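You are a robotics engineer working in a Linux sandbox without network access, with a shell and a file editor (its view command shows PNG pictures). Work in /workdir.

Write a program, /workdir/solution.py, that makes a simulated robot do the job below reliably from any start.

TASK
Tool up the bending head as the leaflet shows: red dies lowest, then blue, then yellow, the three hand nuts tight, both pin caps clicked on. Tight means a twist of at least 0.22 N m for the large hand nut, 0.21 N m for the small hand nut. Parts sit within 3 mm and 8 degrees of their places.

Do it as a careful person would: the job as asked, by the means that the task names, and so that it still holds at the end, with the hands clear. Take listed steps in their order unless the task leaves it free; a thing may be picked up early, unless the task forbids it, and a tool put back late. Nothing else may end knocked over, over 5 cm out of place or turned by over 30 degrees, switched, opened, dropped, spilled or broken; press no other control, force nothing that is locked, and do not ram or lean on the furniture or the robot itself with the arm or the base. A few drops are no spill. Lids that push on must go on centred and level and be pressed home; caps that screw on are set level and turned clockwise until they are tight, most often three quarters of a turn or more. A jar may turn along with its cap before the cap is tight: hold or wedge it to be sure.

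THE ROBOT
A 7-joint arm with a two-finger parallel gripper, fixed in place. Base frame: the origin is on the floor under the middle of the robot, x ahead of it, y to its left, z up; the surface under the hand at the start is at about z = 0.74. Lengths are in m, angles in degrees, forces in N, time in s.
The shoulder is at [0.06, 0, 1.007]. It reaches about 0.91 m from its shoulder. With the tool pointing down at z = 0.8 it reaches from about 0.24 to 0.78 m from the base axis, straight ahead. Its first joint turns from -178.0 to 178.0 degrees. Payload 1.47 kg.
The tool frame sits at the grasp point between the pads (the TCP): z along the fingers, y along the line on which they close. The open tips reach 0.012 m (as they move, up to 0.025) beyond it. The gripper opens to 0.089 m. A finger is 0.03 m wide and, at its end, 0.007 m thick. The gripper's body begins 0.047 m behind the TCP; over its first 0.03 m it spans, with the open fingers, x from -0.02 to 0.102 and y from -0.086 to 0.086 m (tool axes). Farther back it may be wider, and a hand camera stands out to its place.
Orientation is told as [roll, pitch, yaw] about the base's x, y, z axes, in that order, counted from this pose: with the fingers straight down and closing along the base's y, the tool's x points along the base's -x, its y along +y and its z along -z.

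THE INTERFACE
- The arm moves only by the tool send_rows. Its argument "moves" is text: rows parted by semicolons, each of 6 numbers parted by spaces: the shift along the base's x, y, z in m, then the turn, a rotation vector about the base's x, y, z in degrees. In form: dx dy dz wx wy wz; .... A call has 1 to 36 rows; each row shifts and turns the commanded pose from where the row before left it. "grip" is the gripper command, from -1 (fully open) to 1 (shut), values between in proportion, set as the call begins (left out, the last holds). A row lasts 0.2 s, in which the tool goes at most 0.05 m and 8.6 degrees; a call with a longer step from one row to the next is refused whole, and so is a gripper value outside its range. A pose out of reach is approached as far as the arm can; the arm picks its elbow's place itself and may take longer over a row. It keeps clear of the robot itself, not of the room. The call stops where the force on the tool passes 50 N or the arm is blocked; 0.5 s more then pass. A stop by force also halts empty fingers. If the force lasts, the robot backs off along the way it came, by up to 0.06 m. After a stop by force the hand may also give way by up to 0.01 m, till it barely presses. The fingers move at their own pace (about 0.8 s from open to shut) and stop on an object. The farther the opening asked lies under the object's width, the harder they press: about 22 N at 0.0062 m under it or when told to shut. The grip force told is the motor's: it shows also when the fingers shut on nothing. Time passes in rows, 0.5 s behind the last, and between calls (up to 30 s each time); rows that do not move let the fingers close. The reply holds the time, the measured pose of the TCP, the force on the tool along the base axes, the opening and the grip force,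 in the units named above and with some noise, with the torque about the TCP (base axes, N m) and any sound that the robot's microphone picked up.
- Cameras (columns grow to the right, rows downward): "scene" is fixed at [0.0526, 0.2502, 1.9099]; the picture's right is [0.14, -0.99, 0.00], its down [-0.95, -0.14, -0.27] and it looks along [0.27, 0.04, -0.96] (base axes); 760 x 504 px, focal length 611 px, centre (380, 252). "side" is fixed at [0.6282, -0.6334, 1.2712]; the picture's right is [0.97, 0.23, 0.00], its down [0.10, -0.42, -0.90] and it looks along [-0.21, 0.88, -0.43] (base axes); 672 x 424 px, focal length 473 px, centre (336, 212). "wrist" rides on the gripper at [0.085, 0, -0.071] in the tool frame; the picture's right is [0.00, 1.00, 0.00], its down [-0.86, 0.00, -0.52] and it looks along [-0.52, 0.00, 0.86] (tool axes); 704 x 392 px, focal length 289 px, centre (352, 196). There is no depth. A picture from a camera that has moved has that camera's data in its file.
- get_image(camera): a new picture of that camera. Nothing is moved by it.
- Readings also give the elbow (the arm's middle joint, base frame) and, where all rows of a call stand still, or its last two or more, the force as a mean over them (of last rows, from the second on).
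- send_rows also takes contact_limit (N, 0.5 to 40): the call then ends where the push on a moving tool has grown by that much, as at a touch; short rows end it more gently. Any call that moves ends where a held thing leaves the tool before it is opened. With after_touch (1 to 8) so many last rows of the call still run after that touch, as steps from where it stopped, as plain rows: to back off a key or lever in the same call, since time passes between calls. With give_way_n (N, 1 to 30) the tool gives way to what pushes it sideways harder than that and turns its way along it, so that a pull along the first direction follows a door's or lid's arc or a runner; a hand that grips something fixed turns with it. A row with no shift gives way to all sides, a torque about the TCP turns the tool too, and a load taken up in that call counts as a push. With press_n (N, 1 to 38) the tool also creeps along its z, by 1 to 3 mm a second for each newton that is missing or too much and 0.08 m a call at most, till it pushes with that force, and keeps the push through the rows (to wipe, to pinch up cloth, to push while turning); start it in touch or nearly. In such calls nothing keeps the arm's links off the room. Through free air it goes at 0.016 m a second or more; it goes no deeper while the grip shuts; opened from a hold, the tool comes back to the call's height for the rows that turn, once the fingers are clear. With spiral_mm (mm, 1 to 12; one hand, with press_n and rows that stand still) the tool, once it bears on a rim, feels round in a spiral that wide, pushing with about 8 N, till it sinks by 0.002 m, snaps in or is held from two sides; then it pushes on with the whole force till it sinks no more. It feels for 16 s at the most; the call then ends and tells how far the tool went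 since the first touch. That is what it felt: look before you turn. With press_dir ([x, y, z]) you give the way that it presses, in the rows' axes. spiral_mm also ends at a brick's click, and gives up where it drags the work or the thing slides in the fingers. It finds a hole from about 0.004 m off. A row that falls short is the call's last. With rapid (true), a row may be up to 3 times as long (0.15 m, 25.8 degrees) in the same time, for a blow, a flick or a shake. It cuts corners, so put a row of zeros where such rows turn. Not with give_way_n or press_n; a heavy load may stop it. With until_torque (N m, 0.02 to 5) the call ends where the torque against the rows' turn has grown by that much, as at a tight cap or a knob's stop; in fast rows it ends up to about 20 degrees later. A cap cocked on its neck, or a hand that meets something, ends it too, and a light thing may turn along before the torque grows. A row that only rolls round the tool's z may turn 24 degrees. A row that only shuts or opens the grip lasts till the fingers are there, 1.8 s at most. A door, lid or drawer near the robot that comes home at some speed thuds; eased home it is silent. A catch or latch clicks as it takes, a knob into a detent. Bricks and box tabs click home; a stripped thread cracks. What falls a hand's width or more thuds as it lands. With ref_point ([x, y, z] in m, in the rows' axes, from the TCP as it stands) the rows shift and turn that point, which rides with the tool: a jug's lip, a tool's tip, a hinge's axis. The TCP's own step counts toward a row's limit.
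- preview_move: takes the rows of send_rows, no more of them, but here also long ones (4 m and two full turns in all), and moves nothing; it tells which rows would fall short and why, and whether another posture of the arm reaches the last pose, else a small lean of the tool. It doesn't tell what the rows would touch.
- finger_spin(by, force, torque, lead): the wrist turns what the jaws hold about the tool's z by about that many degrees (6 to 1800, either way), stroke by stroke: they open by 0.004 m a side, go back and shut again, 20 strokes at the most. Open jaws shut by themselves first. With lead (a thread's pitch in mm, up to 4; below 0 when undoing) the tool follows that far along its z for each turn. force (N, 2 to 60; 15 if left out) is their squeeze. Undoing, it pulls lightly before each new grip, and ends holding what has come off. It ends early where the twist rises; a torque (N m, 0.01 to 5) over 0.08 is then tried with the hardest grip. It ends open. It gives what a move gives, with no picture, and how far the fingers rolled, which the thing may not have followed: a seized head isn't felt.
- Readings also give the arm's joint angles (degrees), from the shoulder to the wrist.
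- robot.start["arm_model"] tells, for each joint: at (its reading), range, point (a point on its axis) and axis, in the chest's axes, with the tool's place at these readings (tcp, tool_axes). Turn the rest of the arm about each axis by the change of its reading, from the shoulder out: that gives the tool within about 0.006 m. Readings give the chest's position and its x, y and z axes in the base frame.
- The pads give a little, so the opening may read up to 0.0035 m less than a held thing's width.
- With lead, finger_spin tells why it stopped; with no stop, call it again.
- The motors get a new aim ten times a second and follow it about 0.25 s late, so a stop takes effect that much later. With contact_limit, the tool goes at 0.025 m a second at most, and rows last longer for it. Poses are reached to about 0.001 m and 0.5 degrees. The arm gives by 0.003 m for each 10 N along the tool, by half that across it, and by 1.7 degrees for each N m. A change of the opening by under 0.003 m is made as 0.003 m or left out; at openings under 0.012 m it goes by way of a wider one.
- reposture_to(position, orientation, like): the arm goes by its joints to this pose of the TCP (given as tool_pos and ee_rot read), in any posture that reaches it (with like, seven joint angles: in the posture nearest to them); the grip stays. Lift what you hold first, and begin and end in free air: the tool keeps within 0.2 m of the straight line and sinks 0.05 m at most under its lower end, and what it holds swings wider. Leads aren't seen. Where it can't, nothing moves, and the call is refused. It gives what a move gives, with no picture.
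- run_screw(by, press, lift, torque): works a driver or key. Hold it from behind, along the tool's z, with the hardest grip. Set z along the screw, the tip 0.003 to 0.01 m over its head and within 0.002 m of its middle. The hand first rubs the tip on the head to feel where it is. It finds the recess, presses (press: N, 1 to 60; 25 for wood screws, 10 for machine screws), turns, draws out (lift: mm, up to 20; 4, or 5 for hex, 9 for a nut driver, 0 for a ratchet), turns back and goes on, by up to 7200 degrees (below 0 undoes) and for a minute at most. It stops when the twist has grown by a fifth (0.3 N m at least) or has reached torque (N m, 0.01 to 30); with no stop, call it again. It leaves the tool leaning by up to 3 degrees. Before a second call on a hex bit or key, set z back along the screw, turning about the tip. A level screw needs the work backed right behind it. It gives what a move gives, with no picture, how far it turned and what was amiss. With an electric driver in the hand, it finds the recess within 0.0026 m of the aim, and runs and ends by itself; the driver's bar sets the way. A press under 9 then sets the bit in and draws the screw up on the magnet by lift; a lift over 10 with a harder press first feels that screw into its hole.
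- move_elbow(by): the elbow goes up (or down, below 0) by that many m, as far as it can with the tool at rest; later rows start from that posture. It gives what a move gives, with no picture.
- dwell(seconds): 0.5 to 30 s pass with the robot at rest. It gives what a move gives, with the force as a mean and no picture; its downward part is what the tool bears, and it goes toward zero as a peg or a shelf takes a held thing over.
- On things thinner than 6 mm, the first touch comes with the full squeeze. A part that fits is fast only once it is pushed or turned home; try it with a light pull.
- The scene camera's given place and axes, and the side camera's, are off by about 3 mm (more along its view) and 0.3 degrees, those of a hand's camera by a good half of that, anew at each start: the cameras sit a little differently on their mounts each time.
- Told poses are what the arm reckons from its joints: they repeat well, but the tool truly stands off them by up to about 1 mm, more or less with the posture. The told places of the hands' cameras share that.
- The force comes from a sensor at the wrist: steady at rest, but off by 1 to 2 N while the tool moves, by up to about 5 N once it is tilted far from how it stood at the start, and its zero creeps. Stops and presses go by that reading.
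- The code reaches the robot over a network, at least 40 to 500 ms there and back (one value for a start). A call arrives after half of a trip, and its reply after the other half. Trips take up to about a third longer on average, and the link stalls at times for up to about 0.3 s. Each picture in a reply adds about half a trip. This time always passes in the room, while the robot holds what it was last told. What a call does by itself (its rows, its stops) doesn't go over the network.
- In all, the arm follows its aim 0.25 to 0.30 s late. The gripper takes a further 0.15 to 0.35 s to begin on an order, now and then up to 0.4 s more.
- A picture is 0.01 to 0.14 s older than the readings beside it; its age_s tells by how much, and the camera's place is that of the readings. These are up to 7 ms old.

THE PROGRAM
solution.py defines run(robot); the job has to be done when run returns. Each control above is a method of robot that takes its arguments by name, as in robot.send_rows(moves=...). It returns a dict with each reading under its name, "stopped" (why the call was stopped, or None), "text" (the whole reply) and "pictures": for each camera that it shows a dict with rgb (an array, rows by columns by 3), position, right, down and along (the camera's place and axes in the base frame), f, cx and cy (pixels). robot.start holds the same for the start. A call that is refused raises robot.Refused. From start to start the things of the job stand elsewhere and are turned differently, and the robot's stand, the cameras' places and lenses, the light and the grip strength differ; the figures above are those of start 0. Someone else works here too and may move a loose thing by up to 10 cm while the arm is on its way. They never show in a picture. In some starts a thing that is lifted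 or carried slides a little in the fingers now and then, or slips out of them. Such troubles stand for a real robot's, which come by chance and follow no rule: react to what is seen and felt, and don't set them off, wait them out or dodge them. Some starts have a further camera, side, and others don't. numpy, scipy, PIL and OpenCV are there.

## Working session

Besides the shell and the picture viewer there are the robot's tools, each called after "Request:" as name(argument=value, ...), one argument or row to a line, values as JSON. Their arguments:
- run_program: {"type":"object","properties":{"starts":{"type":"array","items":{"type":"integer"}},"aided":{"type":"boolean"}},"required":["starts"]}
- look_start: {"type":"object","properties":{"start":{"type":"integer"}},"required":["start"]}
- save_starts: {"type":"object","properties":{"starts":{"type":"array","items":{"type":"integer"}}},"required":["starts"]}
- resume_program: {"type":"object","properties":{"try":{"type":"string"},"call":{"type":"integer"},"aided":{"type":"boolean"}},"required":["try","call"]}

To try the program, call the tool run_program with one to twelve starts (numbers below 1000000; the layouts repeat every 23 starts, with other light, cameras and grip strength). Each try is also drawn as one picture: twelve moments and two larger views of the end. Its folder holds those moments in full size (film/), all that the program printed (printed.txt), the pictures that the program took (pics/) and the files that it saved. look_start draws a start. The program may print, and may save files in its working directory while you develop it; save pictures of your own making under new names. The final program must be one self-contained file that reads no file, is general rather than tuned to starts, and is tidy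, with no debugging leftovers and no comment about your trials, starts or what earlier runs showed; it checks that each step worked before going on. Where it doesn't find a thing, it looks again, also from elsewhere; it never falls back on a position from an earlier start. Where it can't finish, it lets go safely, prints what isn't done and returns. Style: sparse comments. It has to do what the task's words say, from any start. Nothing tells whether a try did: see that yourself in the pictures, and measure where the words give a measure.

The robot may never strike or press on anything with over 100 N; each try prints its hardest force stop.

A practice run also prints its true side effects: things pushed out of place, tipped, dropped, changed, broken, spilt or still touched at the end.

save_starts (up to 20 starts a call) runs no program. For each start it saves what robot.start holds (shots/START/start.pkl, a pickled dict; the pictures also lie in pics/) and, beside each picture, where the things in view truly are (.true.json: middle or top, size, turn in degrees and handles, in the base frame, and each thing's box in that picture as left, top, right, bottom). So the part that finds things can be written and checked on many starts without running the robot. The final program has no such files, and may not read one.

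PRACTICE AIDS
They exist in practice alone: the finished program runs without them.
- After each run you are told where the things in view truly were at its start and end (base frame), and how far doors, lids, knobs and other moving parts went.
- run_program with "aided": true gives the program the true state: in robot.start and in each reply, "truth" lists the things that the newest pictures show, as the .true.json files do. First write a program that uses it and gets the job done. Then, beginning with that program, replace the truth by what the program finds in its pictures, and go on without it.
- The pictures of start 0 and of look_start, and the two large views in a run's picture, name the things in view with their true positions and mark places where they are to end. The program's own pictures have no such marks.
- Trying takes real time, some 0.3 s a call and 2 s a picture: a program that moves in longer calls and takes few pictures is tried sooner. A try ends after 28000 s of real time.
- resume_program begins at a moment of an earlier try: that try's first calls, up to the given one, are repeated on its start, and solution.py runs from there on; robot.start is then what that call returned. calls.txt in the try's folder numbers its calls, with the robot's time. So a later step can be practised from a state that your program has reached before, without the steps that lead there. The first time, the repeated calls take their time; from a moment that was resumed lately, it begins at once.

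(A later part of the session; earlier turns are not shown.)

```bash
cd /workdir && wc -l src/*.py && cat src/a_geom.py src/b_arm.py
```

```text
  431 src/a_geom.py
  205 src/b_arm.py
   96 src/c_vision.py
  216 src/d_search.py
  167 src/e_parts.py
  290 src/f_bench.py
  284 src/g_handling.py
  245 src/h_job.py
 1934 total
"""Tools up the bending head. Lengths are in mm and angles in degrees; poses are 4x4 matrices."""
import collections
import copy
import functools
import itertools

import cv2
import numpy as np
from scipy.spatial.transform import Rotation


# ---------------------------------------------------------------- poses

def shift(x=0.0, y=0.0, z=0.0):
    T = np.eye(4)
    T[:3, 3] = x, y, z
    return T


def turn(x=0.0, y=0.0, z=0.0):
    T = np.eye(4)
    T[:3, :3] = cv2.Rodrigues(np.radians([x, y, z], dtype=float))[0]
    return T


def flat(x, y, z, yaw):
    return shift(x, y, z) @ turn(z=yaw)


def down(heading, pitch=0.0, roll=0.0):
    """The tool pointing down, its camera side toward the heading; pitch raises the camera side."""
    return turn(z=heading) @ turn(y=-pitch) @ turn(x=180 + roll)


def facing(direction):
    """A turn that brings this direction straight down."""
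    T = np.eye(4)
    T[:3, :3] = Rotation.align_vectors([(0, 0, -1)], [direction])[0].as_matrix()
    return T


def inv(T):
    return np.linalg.inv(T)


def apply(T, points):
    return np.asarray(points, float) @ T[:3, :3].T + T[:3, 3]


def rotvec(R):
    return Rotation.from_matrix(R[:3, :3]).as_rotvec(degrees=True)


def nudge(T, step):
    """Shift T and turn it about its own origin, both along the outer axes."""
    out = T.copy()
    out[:3, :3] = turn(*step[3:6])[:3, :3] @ T[:3, :3]
    out[:3, 3] += step[:3]
    return out


def between(A, B):
    """The step that nudges A onto B."""
    return np.r_[B[:3, 3] - A[:3, 3], rotvec(B[:3, :3] @ A[:3, :3].T)]


def wrap(angle, period=360.0):
    return (angle + period / 2) % period - period / 2


def bearing(v):
    return np.degrees(np.arctan2(v[1], v[0]))


def yaw_of(T):
    return bearing(T[:2, 0])


def tilt_of(T):
    return np.degrees(np.arccos(np.clip(T[2, 2], -1, 1)))


def unit(v):
    return v / (np.linalg.norm(v, axis=-1, keepdims=True) + 1e-12)


def rect(x0, x1, y0, y1):
    return np.array([(x0, y0), (x1, y0), (x1, y1), (x0, y1)], float)


def arc(x, y, r, n=16, start=0, stop=360):
    a = np.radians(start + (stop - start) * (np.arange(n) + 0.5) / n)
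    return np.c_[x + r * np.cos(a), y + r * np.sin(a)]


def raised(points, z):
    return np.c_[points, np.full(len(points), float(z))]


# ---------------------------------------------------------------- shapes

UPRIGHT = 0.0, 0.0, -1.0


class Shape:
    """Edge samples to look for, colour probes, and convex solids that hide or obstruct."""

    def __init__(self, folds=1, faces=(), colour=None):
        self.folds, self.colour = folds, colour
        self.faces = [UPRIGHT, *(tuple(unit(np.array(face, float))) for face in faces)]
        self.points, self.tangents = np.zeros((0, 3)), np.zeros((0, 3))
        self.radii, self.usual, self.below = np.zeros(0), np.zeros(0, bool), False
        self.solids, self.corners, self.probes = [], [], []

    def add(self, points, tangents, radius=0.0):
        self.points = np.vstack([self.points, points])
        self.tangents = np.vstack([self.tangents, np.broadcast_to(unit(tangents), points.shape)])
        self.radii = np.r_[self.radii, np.full(len(points), radius)]
        self.usual = np.r_[self.usual, np.full(len(points), not self.below)]

    def underside(self):
        """The edges added from here on count only for a part that may have tipped."""
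        self.below = True

    def line(self, a, b, pitch=3.0, radius=0.0):
        a, b = np.array(a, float), np.array(b, float)
        n = max(1, int(np.linalg.norm(b - a) / pitch - 0.5))
        self.add(a + (b - a) * np.linspace(0, 1, n + 2)[1:-1, None], b - a, radius)

    def outline(self, polygon, z, pitch=3.0, closed=True):
        p = raised(np.array(polygon, float), z)
        for a, b in zip(p if closed else p[:-1], np.roll(p, -1, 0)):
            self.line(a, b, pitch)

    def curve(self, polygon, z):
        p = raised(polygon, z)
        self.add(p, np.roll(p, -1, 0) - np.roll(p, 1, 0))

    def circle(self, x, y, r, z, n=16, start=0, stop=360):
        p = arc(0, 0, r, n, start, stop)
        self.add(raised(p + (x, y), z), raised(p[:, ::-1] * (-1, 1), 0))

    def uprights(self, polygon, z0, z1, pitch=6.0):
        for x, y in polygon:
            self.line((x, y, z0), (x, y, z1), pitch)

    def groove(self, a, b, height, ends):
        """A die's half-round groove from a to b, with the solid on its left."""
        radius, inward = height / 2 - 4, unit(np.subtract(b, a)[::-1] * (-1.0, 1))
        for z in (4, height - 4):
            self.line((*a, z), (*b, z))
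        across, up = arc(0, 0, 1, 10, -90, 90).T
        for end in ends:
            self.add(np.c_[end + radius * across[:, None] * inward, height / 2 + radius * up],
                     np.c_[-up[:, None] * inward, across])

    def prism(self, polygon, z0, z1, cuts=()):
        p = np.array(polygon, float)
        n = unit((np.roll(p, -1, 0) - p)[:, ::-1] * (1, -1))
        self.solids.append((np.vstack([(0, 0, 1), (0, 0, -1), raised(n, 0), *cuts]),
                            np.r_[z1, -z0, (n * p).sum(1), np.zeros(len(cuts))]))
        self.corners.append(np.vstack([raised(p, z0), raised(p, z1)]))

    def rod(self, x, y, r, z0, z1, pitch=None):
        """A cylinder; with a pitch, its two silhouette lines are looked for too."""
        self.prism(arc(x, y, r), z0, z1)
        if pitch:
            for side in (-r, r):
                self.line((x, y, z0), (x, y, z1), pitch, side)

    def probe(self, colour, points, z, share=0.9):
        """This share of the points should show the colour; a share below 0 should not show it."""
        self.probes.append((colour, raised(np.array(points, float), z), share))

    def label(self, colour, x0, x1, y0, y1, z):
        self.outline(rect(x0, x1, y0, y1), z, 2.5)
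        self.probe(colour, np.vstack([rect(x0 + m, x1 - m, y0 + m, y1 - m) for m in (3, 7)]), z)

    def middle(self):
        corners = np.vstack(self.corners)
        return (corners.min(0) + corners.max(0)) / 2

    def radius(self):
        return np.linalg.norm((np.vstack(self.corners) - self.middle)[:, :2], axis=1).max()

    def hull(self):
        return np.vstack(self.corners + [self.points])

    def core(self):
        """Points well inside the first solid."""
        return (self.corners[0] + self.corners[0].mean(0)) / 2

    def whole(self):
        whole = copy.copy(self)
        whole.usual = np.ones_like(self.usual)
        return whole

    def resting(self, face):
        """The pose on a level surface with this direction down and the middle over the origin."""
        T = facing(face)
        return shift(*-apply(T, self.middle)[:2], -apply(T, np.vstack(self.corners))[:, 2].min()) @ T

    def top_samples(self):
        """Some of the edge samples that show from above."""
        shown = np.flatnonzero(self.usual & (np.abs(self.tangents[:, 2]) < 0.95) & (np.abs(self.points[:, 2] - 0.3) > 0.1)
                               & ~self.hides(self.points, np.array([0, 0, 1e4])))
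        return shown[::len(shown) // 90 + 1]

    def hides(self, points, eye):
        hidden = np.zeros(len(points), bool)
        for normals, offsets in self.solids:
            rate = (eye - points) @ normals.T
            room = offsets - 0.4 - points @ normals.T
            at = room / np.where(np.abs(rate) < 1e-9, 1e-9, rate)
            enter = np.where(rate <= -1e-9, at, 0).max(1)
            leave = np.where(rate > -1e-9, at, 1).min(1)
            hidden |= np.maximum(enter, 0) < np.minimum(leave, 1)
        return hidden

    def distance(self, points):
        """A lower bound on how far each point lies outside the solids."""
        least = np.inf
        for normals, offsets in self.solids:
            beyond = points @ normals.T - offsets
            across, up = beyond[:, normals[:, 2] == 0].max(1), beyond[:, :2].max(1)
            least = np.minimum(least, np.where((across > 0) & (up > 0), np.maximum(np.hypot(across, up), beyond[:, -1]),
                                               beyond.max(1)))
        return least


PLATE, STACK, BAR_TOP = 40.0, 118.0, 134.0
SPINDLE, DRIVE_HOLE, SQUARE_POST, TIE_POST = (0, 0), (-3, 33), (64, -7), (75, 55)
PINS = (12, -75), (68, -75)
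SLOT = (-66, 23)
THICKNESS = {"red": 30.0, "blue": 26.0, "yellow": 22.0}
SIDES = [(0, 0, 1), (0, 1, 0), (0, -1, 0), (1, 0, 0), (-1, 0, 0)]


def head_shape():
    """Origin under the spindle, x toward the square post, y toward the leaflet."""
    s = Shape()
    for box, z in ((rect(-128, 123.2, -103.3, 88.3), 8.5), (rect(-31.9, 101.7, -95.7, 75.7), PLATE),
                   (rect(-111.9, -32.4, -12.2, 58.1), 37.4)):
        s.outline(box, z, 9)
        s.prism(box, 0, z)
    half = [(-101.6, 24), (-66.5, 24), (-66.5, 6.5), (-73.5, 6.5), (-73.5, 14.5), (-82.2, 14.5)]
    holder = np.array(half + [(x, -y) for x, y in half[::-1]]) + (0, 23)
    s.outline(holder, 120.5, 4)
    s.uprights(holder[[0, 1, 2, 9, 10, 11]], PLATE, 118, 8)
    for box in ((-101.6, -82.2, -1, 47), (-101.6, -66.5, 37.5, 47), (-101.6, -66.5, -1, 8.5),
                (-73.5, -66.5, 29.5, 47), (-73.5, -66.5, -1, 16.5)):
        s.prism(rect(*box), 0, 120.5)
    s.rod(*SPINDLE, 7.95, PLATE, 131.5, 6)
    s.rod(*TIE_POST, 12.9, PLATE, 118.2, 6)
    s.circle(*TIE_POST, 12.9, 118.2, 24)
    s.rod(*TIE_POST, 7.95, STACK, 131.5)
    for post in (SPINDLE, TIE_POST):
        s.circle(*post, 7.95, 131.5)
        s.circle(*post, 4, 144.6)
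        s.rod(*post, 4.2, 131, 144.6)
    square = rect(-4.7, 4.7, -4.7, 4.7) + SQUARE_POST
    s.uprights(square, PLATE, 116.8)
    s.prism(square, PLATE, 116.8)
    s.rod(*SQUARE_POST, 2.2, 116, 127.6)
    s.circle(*SQUARE_POST, 1.95, 127.6, 8)
    for pin in PINS:
        s.rod(*pin, 3.92, PLATE, 131.7, 6)
        s.circle(*pin, 2.5, 133.2, 8)
    s.circle(*DRIVE_HOLE, 4.85, PLATE)
    s.probe("orange", np.vstack([rect(-97, -87, 4, 42), rect(-96, -88, 16, 30)]), 120.5)
    s.probe("orange", rect(-55, -40, -6, 52), 37.4)
    s.probe("orange", np.vstack([rect(-110, -50, -85, -45), rect(10, 90, -50, 30)]), 24, -0.9)
    return s


def bend_shape(colour):
    s, h = Shape(1, [(0, 0, 1), (-1, 0, 0), (0, 1, 0), (0.88, 0.48, 0)]), THICKNESS[colour]
    s.circle(0, 0, 25.5, h, 48)
    s.circle(0, 0, 14, h, 28)
    for z in (h, 0):
        s.circle(0, 0, 9.4, z, 12)
        s.circle(0, 0, 28, z, 30, 185, 425)
        s.outline([(8.1, 27), (8.1, 44.1), (-28, 44.1), (-28, 0)], z, 2, closed=False)
        s.circle(*DRIVE_HOLE, 4.2, z)
        s.underside()
    for z in (4, h - 4):
        s.circle(0, 0, 28, z, 30, 185, 425)
    s.uprights([(8, 44)], 0, h, 3)
    s.groove((-28, 44), (-28, 0), h, [(-28, 44)])
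    s.rod(0, 0, 28, 0, h)
    s.prism(rect(-28, 8, 0, 44), 0, h)
    s.probe(colour, arc(0, 0, 20, 12), h)
    s.probe(colour, arc(0, 0, 8, 6), h, -0.8)
    return s


def clamp_shape(colour):
    s, h = Shape(1, SIDES), THICKNESS[colour]
    half = [(29.7, 20.85), (0, 20.85), (0, 5.9), (-8.3, 5.9), (-8.3, 11.85), (-15.95, 11.85)]
    body = half + [(x, -y) for x, y in half[::-1]]
    s.label(colour, 4.85, 24.9, -17, 17, h)
    for z in (h, 0):
        s.outline(body, z, 2)
        s.underside()
    s.uprights([(x, y) for x, y in body if x < 1 and abs(y) > 6], 0, h, 3)
    s.groove(body[-1], body[0], h, [body[-1], body[0]])
    for box in ((0, 30, -21, 21), (-9, 1, -6, 6), (-16, -8.3, -12, 12)):
        s.prism(rect(*box), 0, h)
    s.probe(colour, np.vstack([rect(0, 30, -10, 10), rect(10, 20, -22, 22)]), h, -0.8)
    return s


def wiper_shape(colour):
    s, h = Shape(1, [*SIDES[:-1], (-1, 1, 0)], "brass"), THICKNESS[colour]
    body = [(-50, -21), (21, -21), (21, 11), (-18, 11)]
    s.label(colour, -26, -9, -18, 1, h)
    for z in (h, 0):
        s.outline(body, z)
        s.outline(rect(-5.25, 5.25, -5.25, 5.25), z, 2)
        s.underside()
    s.uprights(body[2:], 0, h, 3)
    s.groove(*body[:2], h, body[1:2])
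    s.prism(body, 0, h)
    s.probe("brass", [(-36, -16), (-31, -12), (0, -15), (8, -11), (16, -16), (15, -3), (15, 6), (-12, 6)], h)
    return s


def pressure_shape(colour):
    s, h = Shape(1, SIDES), THICKNESS[colour]
    body = rect(-44.9, 44.9, -11, 20.9)
    s.label(colour, -19, 19, -7, 17, h)
    for z in (h, 0):
        s.outline(body, z, 4)
        for x in (-28, 28):
            s.circle(x, 0, 4.5, z)
        s.underside()
    s.uprights(body[:2], 0, h, 3)
    s.groove(*body[2:], h, body[2:])
    s.prism(rect(-45, 45, -11, 21), 0, h)
    s.probe(colour, np.vstack([rect(-25, 25, 9, 16), rect(-39, 39, -5, 15)]), h, -0.8)
    return s


def bar_shape():
    s, body = Shape(2, SIDES[1:], "orange"), rect(-61.3, 61.3, -13.9, 13.9)
    for z in (16, 0):
        s.outline(body, z, 4)
        for x in (-46.5, 46.5):
            s.circle(x, 0, 8.5, z, 24)
        s.underside()
    s.uprights(body, 0, 16, 3)
    s.prism(rect(-61.5, 61.5, -14, 14), 0, 16)
    s.probe("orange", np.vstack([rect(-x, x, -8, 8) for x in (10, 22, 33)]), 16)
    s.probe("table", np.vstack([rect(-x, x, -27, 27) for x in (10, 30, 50)]), 8, 0.3)
    return s


def drive_pin_shape():
    """Origin at the tip."""
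    s = Shape(360, [(1, 0, -0.06)], "green")
    s.circle(0, 0, 8.7, 107.4, 24)
    s.circle(0, 0, 8.95, 86.5, 24)
    s.rod(0, 0, 8.95, 86.5, 106.5, 2.5)
    s.rod(0, 0, 3.96, 36, 86.5, 2.5)
    s.underside()
    s.rod(0, 0, 3.96, 4, 36, 2.5)
    s.rod(0, 0, 2, 0, 4)
    s.circle(0, 0, 2.8, 1, 48)
    s.probe("green", arc(0, 0, 4.5, 8), 108)
    return s


def post_shape(radius, height):
    s = Shape(360)
    s.rod(0, 0, radius, 0, height)
    return s


def nut_shape(colour, radius, lobe, boss, bore):
    s, a = Shape(6, [(0, 0, 1), (0, 1, 0), (1, 0, 0)], colour), np.radians(np.arange(60) * 6 + 3)
    ring = np.c_[np.cos(a), np.sin(a)]
    s.curve(ring * (radius + lobe * np.cos(6 * a))[:, None], 26.5)
    s.curve(ring * (radius + 0.8 + lobe * np.cos(6 * a))[:, None], 14.6)
    s.rod(0, 0, radius - lobe + 0.8, 14.6, 26.5)
    s.underside()
    s.rod(0, 0, boss, 0, 14.6, 1.5)
    s.circle(0, 0, boss, 0, 36)
    s.circle(0, 0, bore, 0)
    s.probe(colour, arc(0, 0, radius - 5.5, 12), 26.5)
    s.probe("table", arc(0, 0, radius + 16, 12), 18, 0.4)
    return s


def cap_shape():
    s = Shape(360, [(0, 0, 1), (1, 0, 0)], "dark")
    s.circle(0, 0, 8, 18.3, 24)
    s.circle(0, 0, 9.1, 16.6, 24)
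    s.circle(0, 0, 8.95, 0.3, 24)
    s.rod(0, 0, 9.2, 0, 17, 2)
    s.underside()
    s.circle(0, 0, 4.3, 0, 24)
    s.probe("dark", arc(0, 0, 4, 8), 18)
    s.probe("table", arc(0, 0, 25, 12), 9, 0.4)
    return s


def leaflet_shape():
    """Origin in the middle of the lower edge; the sheet leans back toward y."""
    s, lean = Shape(), turn(x=-29)
    sheet = apply(lean, [(-210, 0, 0), (210, 0, 0), (210, 0, 303), (-210, 0, 303)])
    for a, b in zip(sheet, np.roll(sheet, -1, 0)):
        s.line(a, b, 14)
    s.prism(rect(-212, 212, 0, 200), 0, 267, [lean[:3, 1] * -1])
    s.probes.append(("paper", apply(lean, [(x, 0, z) for z in (7, 60, 120) for x in (-203, 203)]
                                    + [(x, 0, 7) for x in range(-160, 161, 40)]), 0.9))
    s.probe("paper", [(x, -8) for x in range(-200, 201, 40)] + [(-222, 8), (222, 8)], 0, -0.8)
    return s


DIES = {"bend": bend_shape, "clamp": clamp_shape, "wiper": wiper_shape, "pressure": pressure_shape}
SHAPES = {f"{colour} {die} die": make(colour) for die, make in DIES.items() for colour in THICKNESS}
SHAPES.update({"drive pin": drive_pin_shape(), "pin cap": cap_shape(), "tie bar": bar_shape(),
               "small hand nut": nut_shape("blue", 11.96, 1.34, 8.9, 2.6),
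               "large hand nut": nut_shape("dark", 17.32, 1.91, 13.2, 4.4),
               "stand": post_shape(36, 36), "column": post_shape(90, 400), "head": head_shape(), "leaflet": leaflet_shape()})


# ---------------------------------------------------------------- the arm

FULL_OPENING = 88.7
SHOULDER = np.array([60.0, 0.0, 1007.0])
LENS = shift(85, 0, -71) @ turn(y=-31.1) @ turn(z=90)


def tip_depth(opening):
    """How far the finger tips reach beyond the TCP."""
    return float(np.interp(opening, [0, 22, 33, 44, 56, 67, 78, 89], [24.5, 24.8, 24.4, 23.5, 21.8, 19.4, 16.2, 12.2]))


def finger_boxes(opening, bulge=15.0):
    """Corners of the boxes that make up both fingers and their links, in the tool frame."""
    tip, face, knuckle = tip_depth(opening), opening / 2, 57 + 0.36 * opening
    slices = [(tip, face, face + 7), (tip - 7, face, face + 7), (tip - 7.5, face, face + bulge),
              (tip - 41, face, face + 16), (-38 - 0.28 * opening, face - 8, knuckle)]
    return [np.array([(x, side * y, z) for x in (-16, 16) for z, *span in pair for y in span])
            for side in (-1, 1) for pair in zip(slices, slices[1:])]


def skin(corners, pitch):
    """Points on the faces of a box."""
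    c = np.array(corners, float).reshape(2, 2, 2, 3)
    steps = [np.linspace(0, 1, int(np.linalg.norm(np.diff(c, axis=k), axis=3).max() / pitch) + 2) for k in range(3)]
    grid = np.stack(np.meshgrid(*steps), -1).reshape(-1, 3)
    grid = grid[(grid % 1 == 0).any(1)]
    return np.einsum("ni,nj,nk,ijkd->nd", *(np.c_[1 - g, g] for g in grid.T), c)


@functools.cache
def hand_points(opening):
    """Points all over the fingers, the palm, the camera and the housing."""
    boxes = (((-25.5, 30), (-50, 50), (-46.5, -60)), ((30, 48), (-23, 23), (-52, -80)),
             ((48, 105), (-21, 21), (-64, -105)), ((-56, -20), (-31, 31), (-80, -120)))
    rings = (-66, 25.5, 55), (-80, 26, 56), (-92, 32, 56), (-108, 38, 55), (-125, 42, 50), (-150, 46, 46), (-190, 50, 50)
    ring = np.sign(arc(0, 0, 1, 40)) * np.abs(arc(0, 0, 1, 40)) ** 0.6
    return np.vstack([*(skin(box, 6) for box in finger_boxes(opening)),
                      *(skin(list(itertools.product(*box)), 8) for box in boxes),
                      *(raised(ring * (x, y), z) for z, x, y in rings)])


class Kinematics:
    def __init__(self, start):
        model, chest = start["arm_model"], np.array(start["chest position"])
        self.zero, self.limits = np.array(model["at"]), np.array(model["range"])
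        self.points, self.axes = (np.array(model["point"]) + chest) * 1000, unit(np.array(model["axis"]))
        self.tool = shift(*(np.array(model["tcp"]) + chest) * 1000)
        self.tool[:3, :3] = Rotation.from_matrix(np.array(model["tool_axes"]).T).as_matrix()

    def forward(self, joints):
        R, t, axes, points = np.eye(3), np.zeros(3), [], []
        for axis, point, angle in zip(self.axes, self.points, np.radians(joints - self.zero)):
            axes.append(R @ axis)
            points.append(R @ point + t)
            R = R @ cv2.Rodrigues(axis * angle)[0]
            t = points[-1] - R @ point
        T = shift(*t)
        T[:3, :3] = R
        return T @ self.tool, np.array(axes), np.array(points)

    def solutions(self, T):
        """Joint angles for the pose with the elbow upright: with the wrist bent down, then with it bent up."""
        wrist = T[:3, 3] - 200 * T[:3, 2] - SHOULDER
        for bend in (60, -40) if np.linalg.norm(wrist) < 750 else ():
            joints = np.array([bearing(wrist), 20, 0, 80, 0, bend, wrap(bearing(wrist) - heading_of(T))])
            for _ in range(20):
                at, axes, points = self.forward(joints)
                error = between(at, T) * (1, 1, 1, 5, 5, 5)
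                if np.abs(error).max() < 0.3:
                    break
                J = np.vstack([np.radians(np.cross(axes, at[:3, 3] - points)).T, 5 * axes.T])
                J[:, 2] = 0
                step = J.T @ np.linalg.solve(J @ J.T + 0.01 * np.eye(6), error)
                joints = joints + step * min(1, 20 / np.abs(step).max())
                joints[:6] = np.clip(joints[:6], self.limits[:6, 0] + 4, self.limits[:6, 1] - 4)
            if joints[3] < 36 and abs(joints[4]) < 90:
                return
            if np.abs(error).max() < 0.3 and 36 < joints[3] < 172:
                yield np.r_[joints[:6], wrap(joints[6])]

    def reaches(self, T):
        return next(self.solutions(T), None) is not None

    def solve(self, T):
        """Joint angles for the pose that the arm gets to without flipping its wrist, or None."""
        for joints in self.solutions(T):
            if abs(joints[4]) < 115 and joints[5] > 12:
                return joints if abs(joints[6]) < 150 else None
        return None

    def forearm(self, joints):
        """Points along the middle of the forearm and the wrist."""
        elbow, _, wrist, flange = self.forward(joints)[2][3:]
        return np.vstack([np.linspace(elbow, wrist, 8), (wrist + flange) / 2])


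def heading_of(T):
    return bearing(T[:2, 1]) + 90


def to_polar(T):
    """Bearing, radius and height about the shoulder; the wrist's roll and the lean as seen from there."""
    side = bearing(T[:2, 3] - SHOULDER[:2])
    R = turn(z=-side) @ T
    axis = np.cross((0, 0, -1), R[:3, 2])
    lean = unit(axis) * np.degrees(np.arctan2(np.linalg.norm(axis), -R[2, 2]))
    return np.r_[side, np.linalg.norm(T[:2, 3] - SHOULDER[:2]), T[2, 3], yaw_of(turn(*-lean) @ R), lean[:2]]


def from_polar(p):
    return flat(*SHOULDER[:2], p[2], p[0]) @ shift(p[1]) @ turn(*p[4:]) @ down(p[3])


def spaced(poses, pace):
    """The path through the poses in steps that fit into a row."""
    path = []
    for a, b in zip(poses, poses[1:]):
        step = between(a, b)
        n = int(np.ceil(max(np.linalg.norm(step[:3]) / pace, np.linalg.norm(step[3:]) / 8)))
        path += [nudge(a, step * k / n) for k in range(1, n + 1)]
    return path


class Arm:
    """Keeps track of the commanded pose, which the rows count from, beside the measured one."""

    def __init__(self, robot):
        self.robot, self.kinematics = robot, Kinematics(robot.start)
        self.clicks, self.lost = 0, False
        self.read(robot.start)
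        self.aim = self.pose

    def read(self, reply):
        self.reply = reply
        self.pose = shift(*np.array(reply["tool_pos"]) * 1000)
        self.pose[:3, :3] = (Rotation.from_euler("xyz", reply["ee_rot"], degrees=True).as_matrix()
                             @ np.diag([-1.0, 1, -1]))
        self.opening = reply["gripper_width"] * 1000
        self.force, self.twist = np.array(reply["ft_force"]), reply["torque"][2]
        self.clicks += any(sound in str(reply.get("heard")) for sound in ("snap", "click"))
        self.joints = np.array(reply["joint angles"])
        self.lost |= "left the tool" in str(reply["stopped"])
        return not reply["stopped"]

    def rows(self, steps, **options):
        text = ";".join(" ".join("%.6f" % v for v in np.r_[s[:3] / 1000, s[3:]]) for s in np.array(steps, float))
        return self.read(self.robot.send_rows(moves=text, **options))

    def follow(self, poses, **options):
        """One row to each pose; False if the call was stopped."""
        for i in range(0, len(poses), 36):
            path = [self.aim] + list(poses[i:i + 36])
            done = self.rows([between(a, b) for a, b in zip(path, path[1:])], **options)
            if not done or np.linalg.norm(between(self.pose, path[-1])) > 12:
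                self.aim = self.stopped_on(path) if "contact_limit" in options else self.pose
                return False
            self.aim = path[-1]
        return True

    def stopped_on(self, path):
        """After a touch the commanded pose lies on the path, as far along as the tool got."""
        nearest = []
        for a, b in zip(path, path[1:]):
            step = between(a, b)
            share = (self.pose - a)[:3, 3] @ step[:3] / (step[:3] @ step[:3] + 1e-9)
            nearest.append(nudge(a, step * np.clip(share, 0, 1)))
        return min(nearest, key=lambda T: np.linalg.norm(between(T, self.pose)))

    def settle(self):
        """At rest in free air the commanded pose can't be far from the measured one."""
        slack = np.array([0.5, 0.5, 0.7, 0.15, 0.15, 0.15])
        self.aim = nudge(self.pose, np.clip(between(self.pose, self.aim), -slack, slack))

    def line(self, T, pace=30.0, **options):
        return self.follow(spaced([self.aim, T], pace), **options)

    def feel(self, T, limit, pace=5.0):
        """Go toward T gently; False if something was touched on the way."""
        return self.line(T, pace, contact_limit=limit)

    def rest(self):
        self.rows(np.zeros((3, 6)))

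    def jump(self, T, joints):
        angles = Rotation.from_matrix(T[:3, :3] @ np.diag([-1.0, 1, -1])).as_euler("xyz", degrees=True)
        done = self.read(self.robot.reposture_to(position=(T[:3, 3] / 1000).tolist(), orientation=angles.tolist(),
                                                 like=joints.tolist()))
        self.aim = T if done else self.pose
        return done

    def raise_elbow(self):
        self.read(self.robot.move_elbow(by=0.2))

    def grip(self, opening):
        self.rows([np.zeros(6)], grip=float(np.clip(1 - 2 * opening / FULL_OPENING, -1, 1)))
        self.lost = False

    def spin(self, angle, lead, torque):
        """Run a nut down by strokes of the wrist; False once it resists."""
        done = self.read(self.robot.finger_spin(by=angle, force=15, torque=torque, lead=lead))
        self.aim = self.pose
        return done
```

```bash
cd /workdir && cat src/c_vision.py src/d_search.py
```

```text
# ---------------------------------------------------------------- pictures

class View:
    """A picture with its camera's pose (x right, y down, z along)."""

    def __init__(self, picture, opening=None):
        self.rgb, self.f = picture["rgb"], picture["f"]
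        self.centre = np.array([picture["cx"], picture["cy"]]) - 0.5
        self.pose = shift(*np.array(picture["position"]) * 1000)
        self.pose[:3, :3] = Rotation.from_matrix(np.c_[picture["right"], picture["down"], picture["along"]]).as_matrix()
        self.image = cv2.GaussianBlur(self.rgb.astype(np.float32), (0, 0), 0.6)
        self.blocked = np.ones(self.rgb.shape[:2], np.uint8)
        self.blocked[3:-3, 3:-3] = 0
        if opening is not None:
            for box in finger_boxes(opening, 7):
                hull = cv2.convexHull(self.pixels(apply(inv(LENS), box)).round().astype(np.int32))
                cv2.fillConvexPoly(self.blocked, hull, 1)
            self.blocked = cv2.dilate(self.blocked, np.ones((7, 7), np.uint8))

    def pixels(self, seen):
        return seen[..., :2] / np.maximum(seen[..., 2:], 1) * self.f + self.centre

    def project(self, points):
        return self.pixels(apply(inv(self.pose), points))

    def on_plane(self, pixels, z):
        rays = (pixels - self.centre) / self.f @ self.pose[:3, :2].T + self.pose[:3, 2]
        return self.pose[:3, 3] + rays * (z - self.pose[2, 3]) / np.minimum(rays[..., 2:], -1e-3)

    def open_at(self, pixels):
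        u, v = np.clip(pixels.round(), 0, np.array(self.blocked.shape[::-1]) - 1).astype(int).T
        return self.blocked[v, u] == 0

    def samples(self, shape, T, screens=()):
        """The shape's visible edge samples: points in its own frame, pixels, directions in the picture."""
        eye = apply(inv(T), self.pose[:3, 3])
        across = unit(raised((shape.points - eye)[:, 1::-1] * (-1, 1), 0))
        points = shape.points + across * shape.radii[:, None]
        pixels = self.project(apply(T, points))
        along = unit(self.project(apply(T, points + 0.1 * shape.tangents)) - pixels)
        seen = shape.usual & self.open_at(pixels) & ~shape.hides(points, eye)
        for screen in screens:
            seen &= ~screen.hides(apply(T, points), self.pose[:3, 3])
        return points[seen], pixels[seen], along[seen]

    def edges(self, pixels, along, reach):
        """For each sample the likeliest edge across it: place, normal and strength."""
        normal = along[:, ::-1] * (-1, 1)
        steps = np.arange(-reach - 1, reach + 1.01, 0.5)
        grid = pixels[:, None] + steps[:, None] * normal[:, None]
        profile = sum(cv2.remap(self.image, (grid + k * along[:, None]).astype(np.float32), None, cv2.INTER_CUBIC,
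                                borderMode=cv2.BORDER_REPLICATE) for k in (-1, 0, 1)) / 3
        slope = np.linalg.norm(profile[:, 2:] - profile[:, :-2], axis=2)
        inner, steps = slope[:, 1:-1], steps[2:-2]
        merit = inner * ((inner >= slope[:, 2:]) & (inner >= slope[:, :-2])) * np.exp(-(steps / reach) ** 2)
        row, best = np.arange(len(pixels)), merit.argmax(1)
        a, b, c = (slope[row, best + k] for k in range(3))
        offset = steps[best] + np.clip(0.25 * (a - c) / np.minimum(a - 2 * b + c, -1e-6), -0.5, 0.5)
        return pixels + offset[:, None] * normal, normal, np.where(merit.max(1) > 0, b, 0)


def align(shape, T, views, freedom, reaches=(4, 3, 2, 1.5, 1.5), screens=(), lens_freedom=None):
    """Fit the shape's pose to the edges in the views; freedom is the prior spread along the outer axes.

    Returns the pose, the share of samples that lie on an edge, and the step found for the camera's mount.
    """
    spread = np.maximum(np.r_[freedom, np.zeros(6) if lens_freedom is None else lens_freedom], 1e-9)
    free, x, share = np.flatnonzero(spread > 1e-6), np.zeros(12), 0.0
    for reach in reaches:
        found = []
        for view in views:
            mounted = view.pose
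            view.pose = mounted @ nudge(np.eye(4), x[6:])
            points, pixels, along = view.samples(shape, nudge(T, x), screens)
            view.pose = mounted
            if len(points):
                found.append((view, points, *view.edges(pixels, along, reach)))
        if sum(len(f[1]) for f in found) < 12:
            return T, 0.0, np.zeros(6)
        strength = np.concatenate([f[4] for f in found])

        def misfit(x):
            pose, lens = nudge(T, x), nudge(np.eye(4), x[6:])
            return np.concatenate([((view.pixels(apply(inv(view.pose @ lens) @ pose, points)) - at) * normal).sum(1)
                                   for view, points, at, normal, _ in found])

        for _ in range(3):
            r = misfit(x)
            J = np.array([(misfit(x + 0.01 * np.eye(12)[k]) - r) / 0.01 for k in free]).T
            weight = np.clip((strength - 4) / 16, 0, 1) ** 2 / (1 + (r / max(0.3, reach / 4)) ** 2)
            prior = 1 / spread[free] ** 2
            x[free] -= np.linalg.solve(J.T * weight @ J + np.diag(prior), J.T * weight @ r + prior * x[free])
        share = float(np.mean((np.abs(misfit(x)) < 0.8) & (strength > 5)))
    return nudge(T, x), share, x[6:]


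# ---------------------------------------------------------------- finding things

def ramp(value, low, high):
    return np.clip((value - low) / (high - low), 0, 1)


class Thing:
    def __init__(self, kind, pose, score=1.0, tipped=False):
        self.kind, self.shape, self.pose, self.score, self.tipped = kind, SHAPES[kind], pose, score, tipped

    @property
    def hull(self):
        return apply(self.pose, self.shape.hull)

    @property
    def middle(self):
        return apply(self.pose, self.shape.middle)

    def distance(self, points):
        return self.shape.distance(apply(inv(self.pose), points))

    def hides(self, points, eye):
        back = inv(self.pose)
        return self.shape.hides(apply(back, points), apply(back, eye))


class Plan:
    """A picture redrawn as if seen straight from above, with maps of its colours and edge directions."""

    PITCH = 1.5
    HUES = {"red": (0, 9, 0.3), "orange": (18, 7, 0.4), "brass": (46, 18, 0.2), "yellow": (54, 11, 0.25),
            "green": (133, 17, 0.3), "blue": (221, 14, 0.25)}

    def __init__(self, view, centre, reach):
        self.view, self.eye, self.z = view, view.pose[:3, 3], centre[2]
        self.corner = np.array(centre[:2]) - reach
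        steps = np.arange(0, 2 * reach, self.PITCH)
        grid = np.stack(np.broadcast_arrays(self.corner[0] + steps, self.corner[1] + steps[:, None], self.z), -1)
        pixels = view.project(grid).astype(np.float32)
        blur = 0.4 * self.PITCH * view.f / (self.eye[2] - self.z)
        image = cv2.remap(cv2.GaussianBlur(view.rgb.astype(np.float32), (0, 0), max(blur, 0.3)), pixels, None,
                          cv2.INTER_LINEAR)
        self.open = cv2.remap(view.blocked, pixels, None, cv2.INTER_NEAREST, borderValue=1) == 0
        self.open[[0, -1]] = self.open[:, [0, -1]] = False
        self.image, self.colours = image, self.classify(image)
        slope = cv2.Sobel(image, -1, 1, 0, scale=1 / 8) + 1j * cv2.Sobel(image, -1, 0, 1, scale=1 / 8)
        field = (slope ** 2).sum(2) / ((np.abs(slope) ** 2).sum(2) + 60)
        self.field = cv2.GaussianBlur(field.real, (0, 0), 0.9) + 1j * cv2.GaussianBlur(field.imag, (0, 0), 0.9)

    def classify(self, image):
        hue, saturation, value = cv2.split(cv2.cvtColor(image, cv2.COLOR_RGB2HSV))
        maps = {name: ramp(np.abs(wrap(hue - middle)), span + 5, span) * ramp(saturation, least - 0.05, least + 0.08)
                * ramp(value, 40, 70) for name, (middle, span, least) in self.HUES.items()}
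        grey = self.open & (saturation < 0.3) & (value > 50) & (value < 190)
        if not grey.any():
            grey = ~grey
        tint = cv2.GaussianBlur((image @ np.float32([-0.5, 1, -0.5])) / (value + 10), (0, 0), 1.2)
        table = (grey & (tint > np.percentile(tint[grey], 85) - 0.045)).astype(np.float32)
        level = ((cv2.blur(value * table, (55, 55)) + 0.02 * np.median(value[table > 0]))
                 / (cv2.blur(table, (55, 55)) + 0.02))
        maps["table"] = table * ramp(value / level, 0.6, 0.75)
        maps["dark"] = ramp(value / level, 0.95, 0.85) * ramp(saturation, 0.45, 0.35) * (1 - 0.5 * maps["table"])
        maps["paper"] = ramp(value / level, 1.15, 1.3) * ramp(saturation, 0.35, 0.25)
        return maps

    def cells(self, origins, points):
        scale = (self.eye[2] - self.z) / np.maximum(self.eye[2] - points[:, 2], 1)
        at = (origins[:, None] + points[:, :2] - self.eye[:2]) * scale[:, None] + self.eye[:2] - self.corner
        u, v = np.clip(at / self.PITCH + 0.5, 0, len(self.open) - 1).astype(int).transpose(2, 0, 1)
        return v, u

    def shows(self, thing, screens):
        """Whether all of the thing would be in plain sight."""
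        corners = apply(thing.pose, thing.shape.points[thing.shape.top_samples])
        hidden = [screen.hides(corners, self.eye).any() for screen in screens if screen is not thing]
        return self.open[self.cells(np.zeros((1, 2)), corners)].all() and not any(hidden)

    def colour_match(self, probes, origins, T):
        match = np.ones(len(origins))
        for colour, points, share in probes:
            cells = self.cells(origins, apply(T, points))
            seen, shown = self.open[cells], self.colours[colour][cells]
            found = ((shown if share > 0 else 1 - shown) * seen).sum(1) / np.maximum(seen.sum(1), len(points) / 2)
            match *= np.minimum(found / abs(share), 1)
        return match

    def edge_match(self, shape, origins, T):
        top = shape.top_samples
        cells = self.cells(origins, apply(T, shape.points[top]))
        along = shape.tangents[top] @ T[:2, :3].T @ (1, 1j)
        seen = self.open[cells]
        return -((self.field[cells] * along.conj() ** 2).real * seen).sum(1) / np.maximum(seen.sum(1), 0.7 * len(top))

    def guesses(self, shape, z, count):
        """The likeliest upright poses of the shape on a surface at height z."""
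        colour, (key, *_), _ = shape.probes[0]
        stride = 4 if shape.radius > 150 else 2 if shape.radius > 25 else 1
        v, u = np.nonzero((self.colours[colour] * self.open)[::stride, ::stride] > 0.45)
        spots = self.corner + np.c_[u, v] * stride * self.PITCH
        spots = self.eye[:2] + (spots - self.eye[:2]) * (self.eye[2] - z - key[2]) / (self.eye[2] - self.z)
        found = [np.zeros((0, 4))]
        for yaw in np.arange(0, 360 / shape.folds, np.clip(300 / shape.radius, 2, 8)):
            T = flat(0, 0, z, yaw)
            origins = spots - apply(T, key)[:2]
            match = self.colour_match(shape.probes, origins, T)
            origins, match = origins[match > 0.55], match[match > 0.55]
            found.append(np.c_[origins, np.full(len(match), yaw), match * self.edge_match(shape, origins, T)])
        found, poses = np.vstack(found), []
        while len(found) and len(poses) < count:
            x, y, yaw, score = found[found[:, 3].argmax()]
            if score < 0.08:
                break
            poses.append(flat(x, y, z, yaw))
            found = found[(np.hypot(found[:, 0] - x, found[:, 1] - y) > 0.4 * shape.radius)
                          | (np.abs(wrap(found[:, 2] - yaw, 360 / shape.folds)) > 40)]
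        return poses

    def find(self, kind, z, count=2, screens=()):
        """Sightings of this kind of thing, the best first."""
        shape, things = SHAPES[kind], []
        for T in self.guesses(shape, z, count):
            marks = apply(T, shape.probes[0][1])
            if any(screen.hides(marks, self.eye).mean() > 0.5 for screen in screens):
                continue
            wide = np.clip(3.5 * self.view.f / np.linalg.norm(T[:3, 3] - self.eye), 2, 8)
            T, share, _ = align(shape, T, [self.view], (4, 4, 0, 0, 0, 5 * (shape.folds < 360)),
                                (wide, (wide + 2) / 2, 2, 1.5), screens)
            place, turned = T[None, :2, 3], flat(0, 0, z, yaw_of(T))
            edges = ramp(self.edge_match(shape, place, turned)[0], 0, 0.45)
            things.append(Thing(kind, T, share * edges * self.colour_match(shape.probes, place, turned)[0]))
        return sorted(things, key=lambda thing: -thing.score)

    def outline_match(self, shape, T, shifts, lifts):
        """For each lift and shift of the pose, how many edge samples lie along edges, less those that don't."""
        points, pixels, along = self.view.samples(shape, T)
        stride = len(points) // 70 + 1
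        along = unit(self.view.on_plane(pixels + along, self.z) - self.view.on_plane(pixels, self.z))[::stride, :2] @ (1, 1j)
        points = apply(T, points[::stride])
        return stride * (np.array([-(self.field[self.cells(shifts, points + (0, 0, lift))] @ along.conj() ** 2).real
                                   for lift in lifts]) - 0.2 * len(points))

    def body_match(self, shape, T):
        """How far the shape's main solid shows its own colour, or at least not the table's."""
        probe = (shape.colour or "table", shape.core, 0.5 if shape.colour else -0.5)
        return self.colour_match([probe], np.zeros((1, 2)), T)[0]

    def patches(self, odd, things):
        """Middles and half sizes of the odd patches outside the things' outlines, the largest first."""
        known = np.zeros(odd.shape, np.uint8)
        for thing in things:
            for corners in thing.shape.corners:
                v, u = self.cells(np.zeros((1, 2)), apply(thing.pose, corners))
                cv2.fillConvexPoly(known, cv2.convexHull(np.c_[u[0], v[0]].astype(np.int32)), 1)
        odd = (odd & self.open & (self.colours["table"] < 0.5) & (cv2.dilate(known, np.ones((7, 7))) == 0)).astype(np.uint8)
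        odd = cv2.morphologyEx(cv2.morphologyEx(odd, cv2.MORPH_OPEN, np.ones((3, 3))), cv2.MORPH_CLOSE, np.ones((7, 7)))
        boxes = cv2.connectedComponentsWithStats(cv2.morphologyEx(odd, cv2.MORPH_OPEN, np.ones((4, 4))))[2][1:]
        return [(np.r_[self.corner + (box[:2] + box[2:4] / 2) * self.PITCH, self.z], box[2:4].max() * self.PITCH / 2)
                for box in sorted(boxes, key=lambda box: -box[4]) if box[4] * self.PITCH ** 2 > 110]

    def bench(self):
        """The cells within the outline of the bench top."""
        table = cv2.morphologyEx((self.colours["table"] * self.open > 0.5).astype(np.uint8), cv2.MORPH_OPEN, np.ones((9, 9)))
        if table.any():
            cv2.fillConvexPoly(table, cv2.convexHull(cv2.findNonZero(table)), 1)
        return table > 0

    def changed(self, before):
        """The cells that look different from an earlier plan of the same view."""
        both = self.open & before.open
        old = before.image * np.median(self.image[both] / np.maximum(before.image[both], 1), 0)
        beyond = np.maximum(self.image - cv2.dilate(old, np.ones((3, 3))), cv2.erode(old, np.ones((3, 3))) - self.image)
        return both & (beyond > 7 + 0.07 * old).any(2)


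def lying_poses(shape, place):
    """Every way for the shape to lie on a surface at this place."""
    step = np.clip(300 / shape.radius, 5, 12)
    return [flat(*place, yaw) @ rest for face, rest in zip(shape.faces, map(shape.resting, shape.faces))
            for yaw in np.arange(0, 360 / shape.folds if abs(face[2]) == 1 else 360, step)]


def leaning_poses(shape, place):
    """Poses of the shape turned every way, touching a surface at this place."""
    faces = {tuple(unit(np.array(face, float)).round(3)) for face in itertools.product((-3, -1, 0, 1, 3), repeat=3)
             if any(face) and (shape.folds < 6 or face[1] == 0 and face[0] >= 0)}
    return [flat(*place, yaw) @ rest for rest in map(shape.resting, faces) for yaw in range(0, 360, 15)]


def best_fit(kind, plans, poses, span, lifts, screens, count=12):
    """The thing of this kind that explains the most edges, from among these poses shifted by up to span and lifted."""
    shape, views, steps = SHAPES[kind].whole, [plan.view for plan in plans], np.arange(-span, span + 1, 3.0)
    shifts = np.array(list(itertools.product(steps, steps)))
    rough = []
    for T in poses:
        match = sum(plan.outline_match(shape, T, shifts, lifts) for plan in plans)
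        lift, at = np.unravel_index(match.argmax(), match.shape)
        rough.append((match.max(), shift(*shifts[at], lifts[lift]) @ T))
    starts = []
    for _, T in sorted(rough, key=lambda item: -item[0]):
        if len(starts) < count and all(np.linalg.norm(between(T, other)[3:]) > 20 for other in starts):
            starts.append(T)

    def refined(T, freedom, reaches):
        T, share, _ = align(shape, T, views, freedom, reaches, screens)
        share *= ramp(np.mean([plan.body_match(shape, T) for plan in plans]), 0, 0.5)
        share *= not any(np.mean(screen.distance(apply(T, shape.core)) < -1) > 0.3 for screen in screens)
        return (share - 0.3) * sum(len(view.samples(shape, T, screens)[0]) for view in views) ** 0.7, T, share

    level, free = ((3, 3, 0.3, 0.3, 0.3, 4), (5, 3, 2, 1.5)), ((4, 4, 4, 8, 8, 6), (7, 5, 4, 3, 2, 1.5, 1.5))
    fits = sorted((refined(T, *(free if len(lifts) > 1 else level)) for T in starts), key=lambda fit: -fit[0])
    if len(views) > 1:
        fits += [refined(T, *free) for _, T, _ in fits[:count // 3]]
    _, T, share = max(fits, key=lambda fit: fit[0])
    return Thing(kind, T, share)
```

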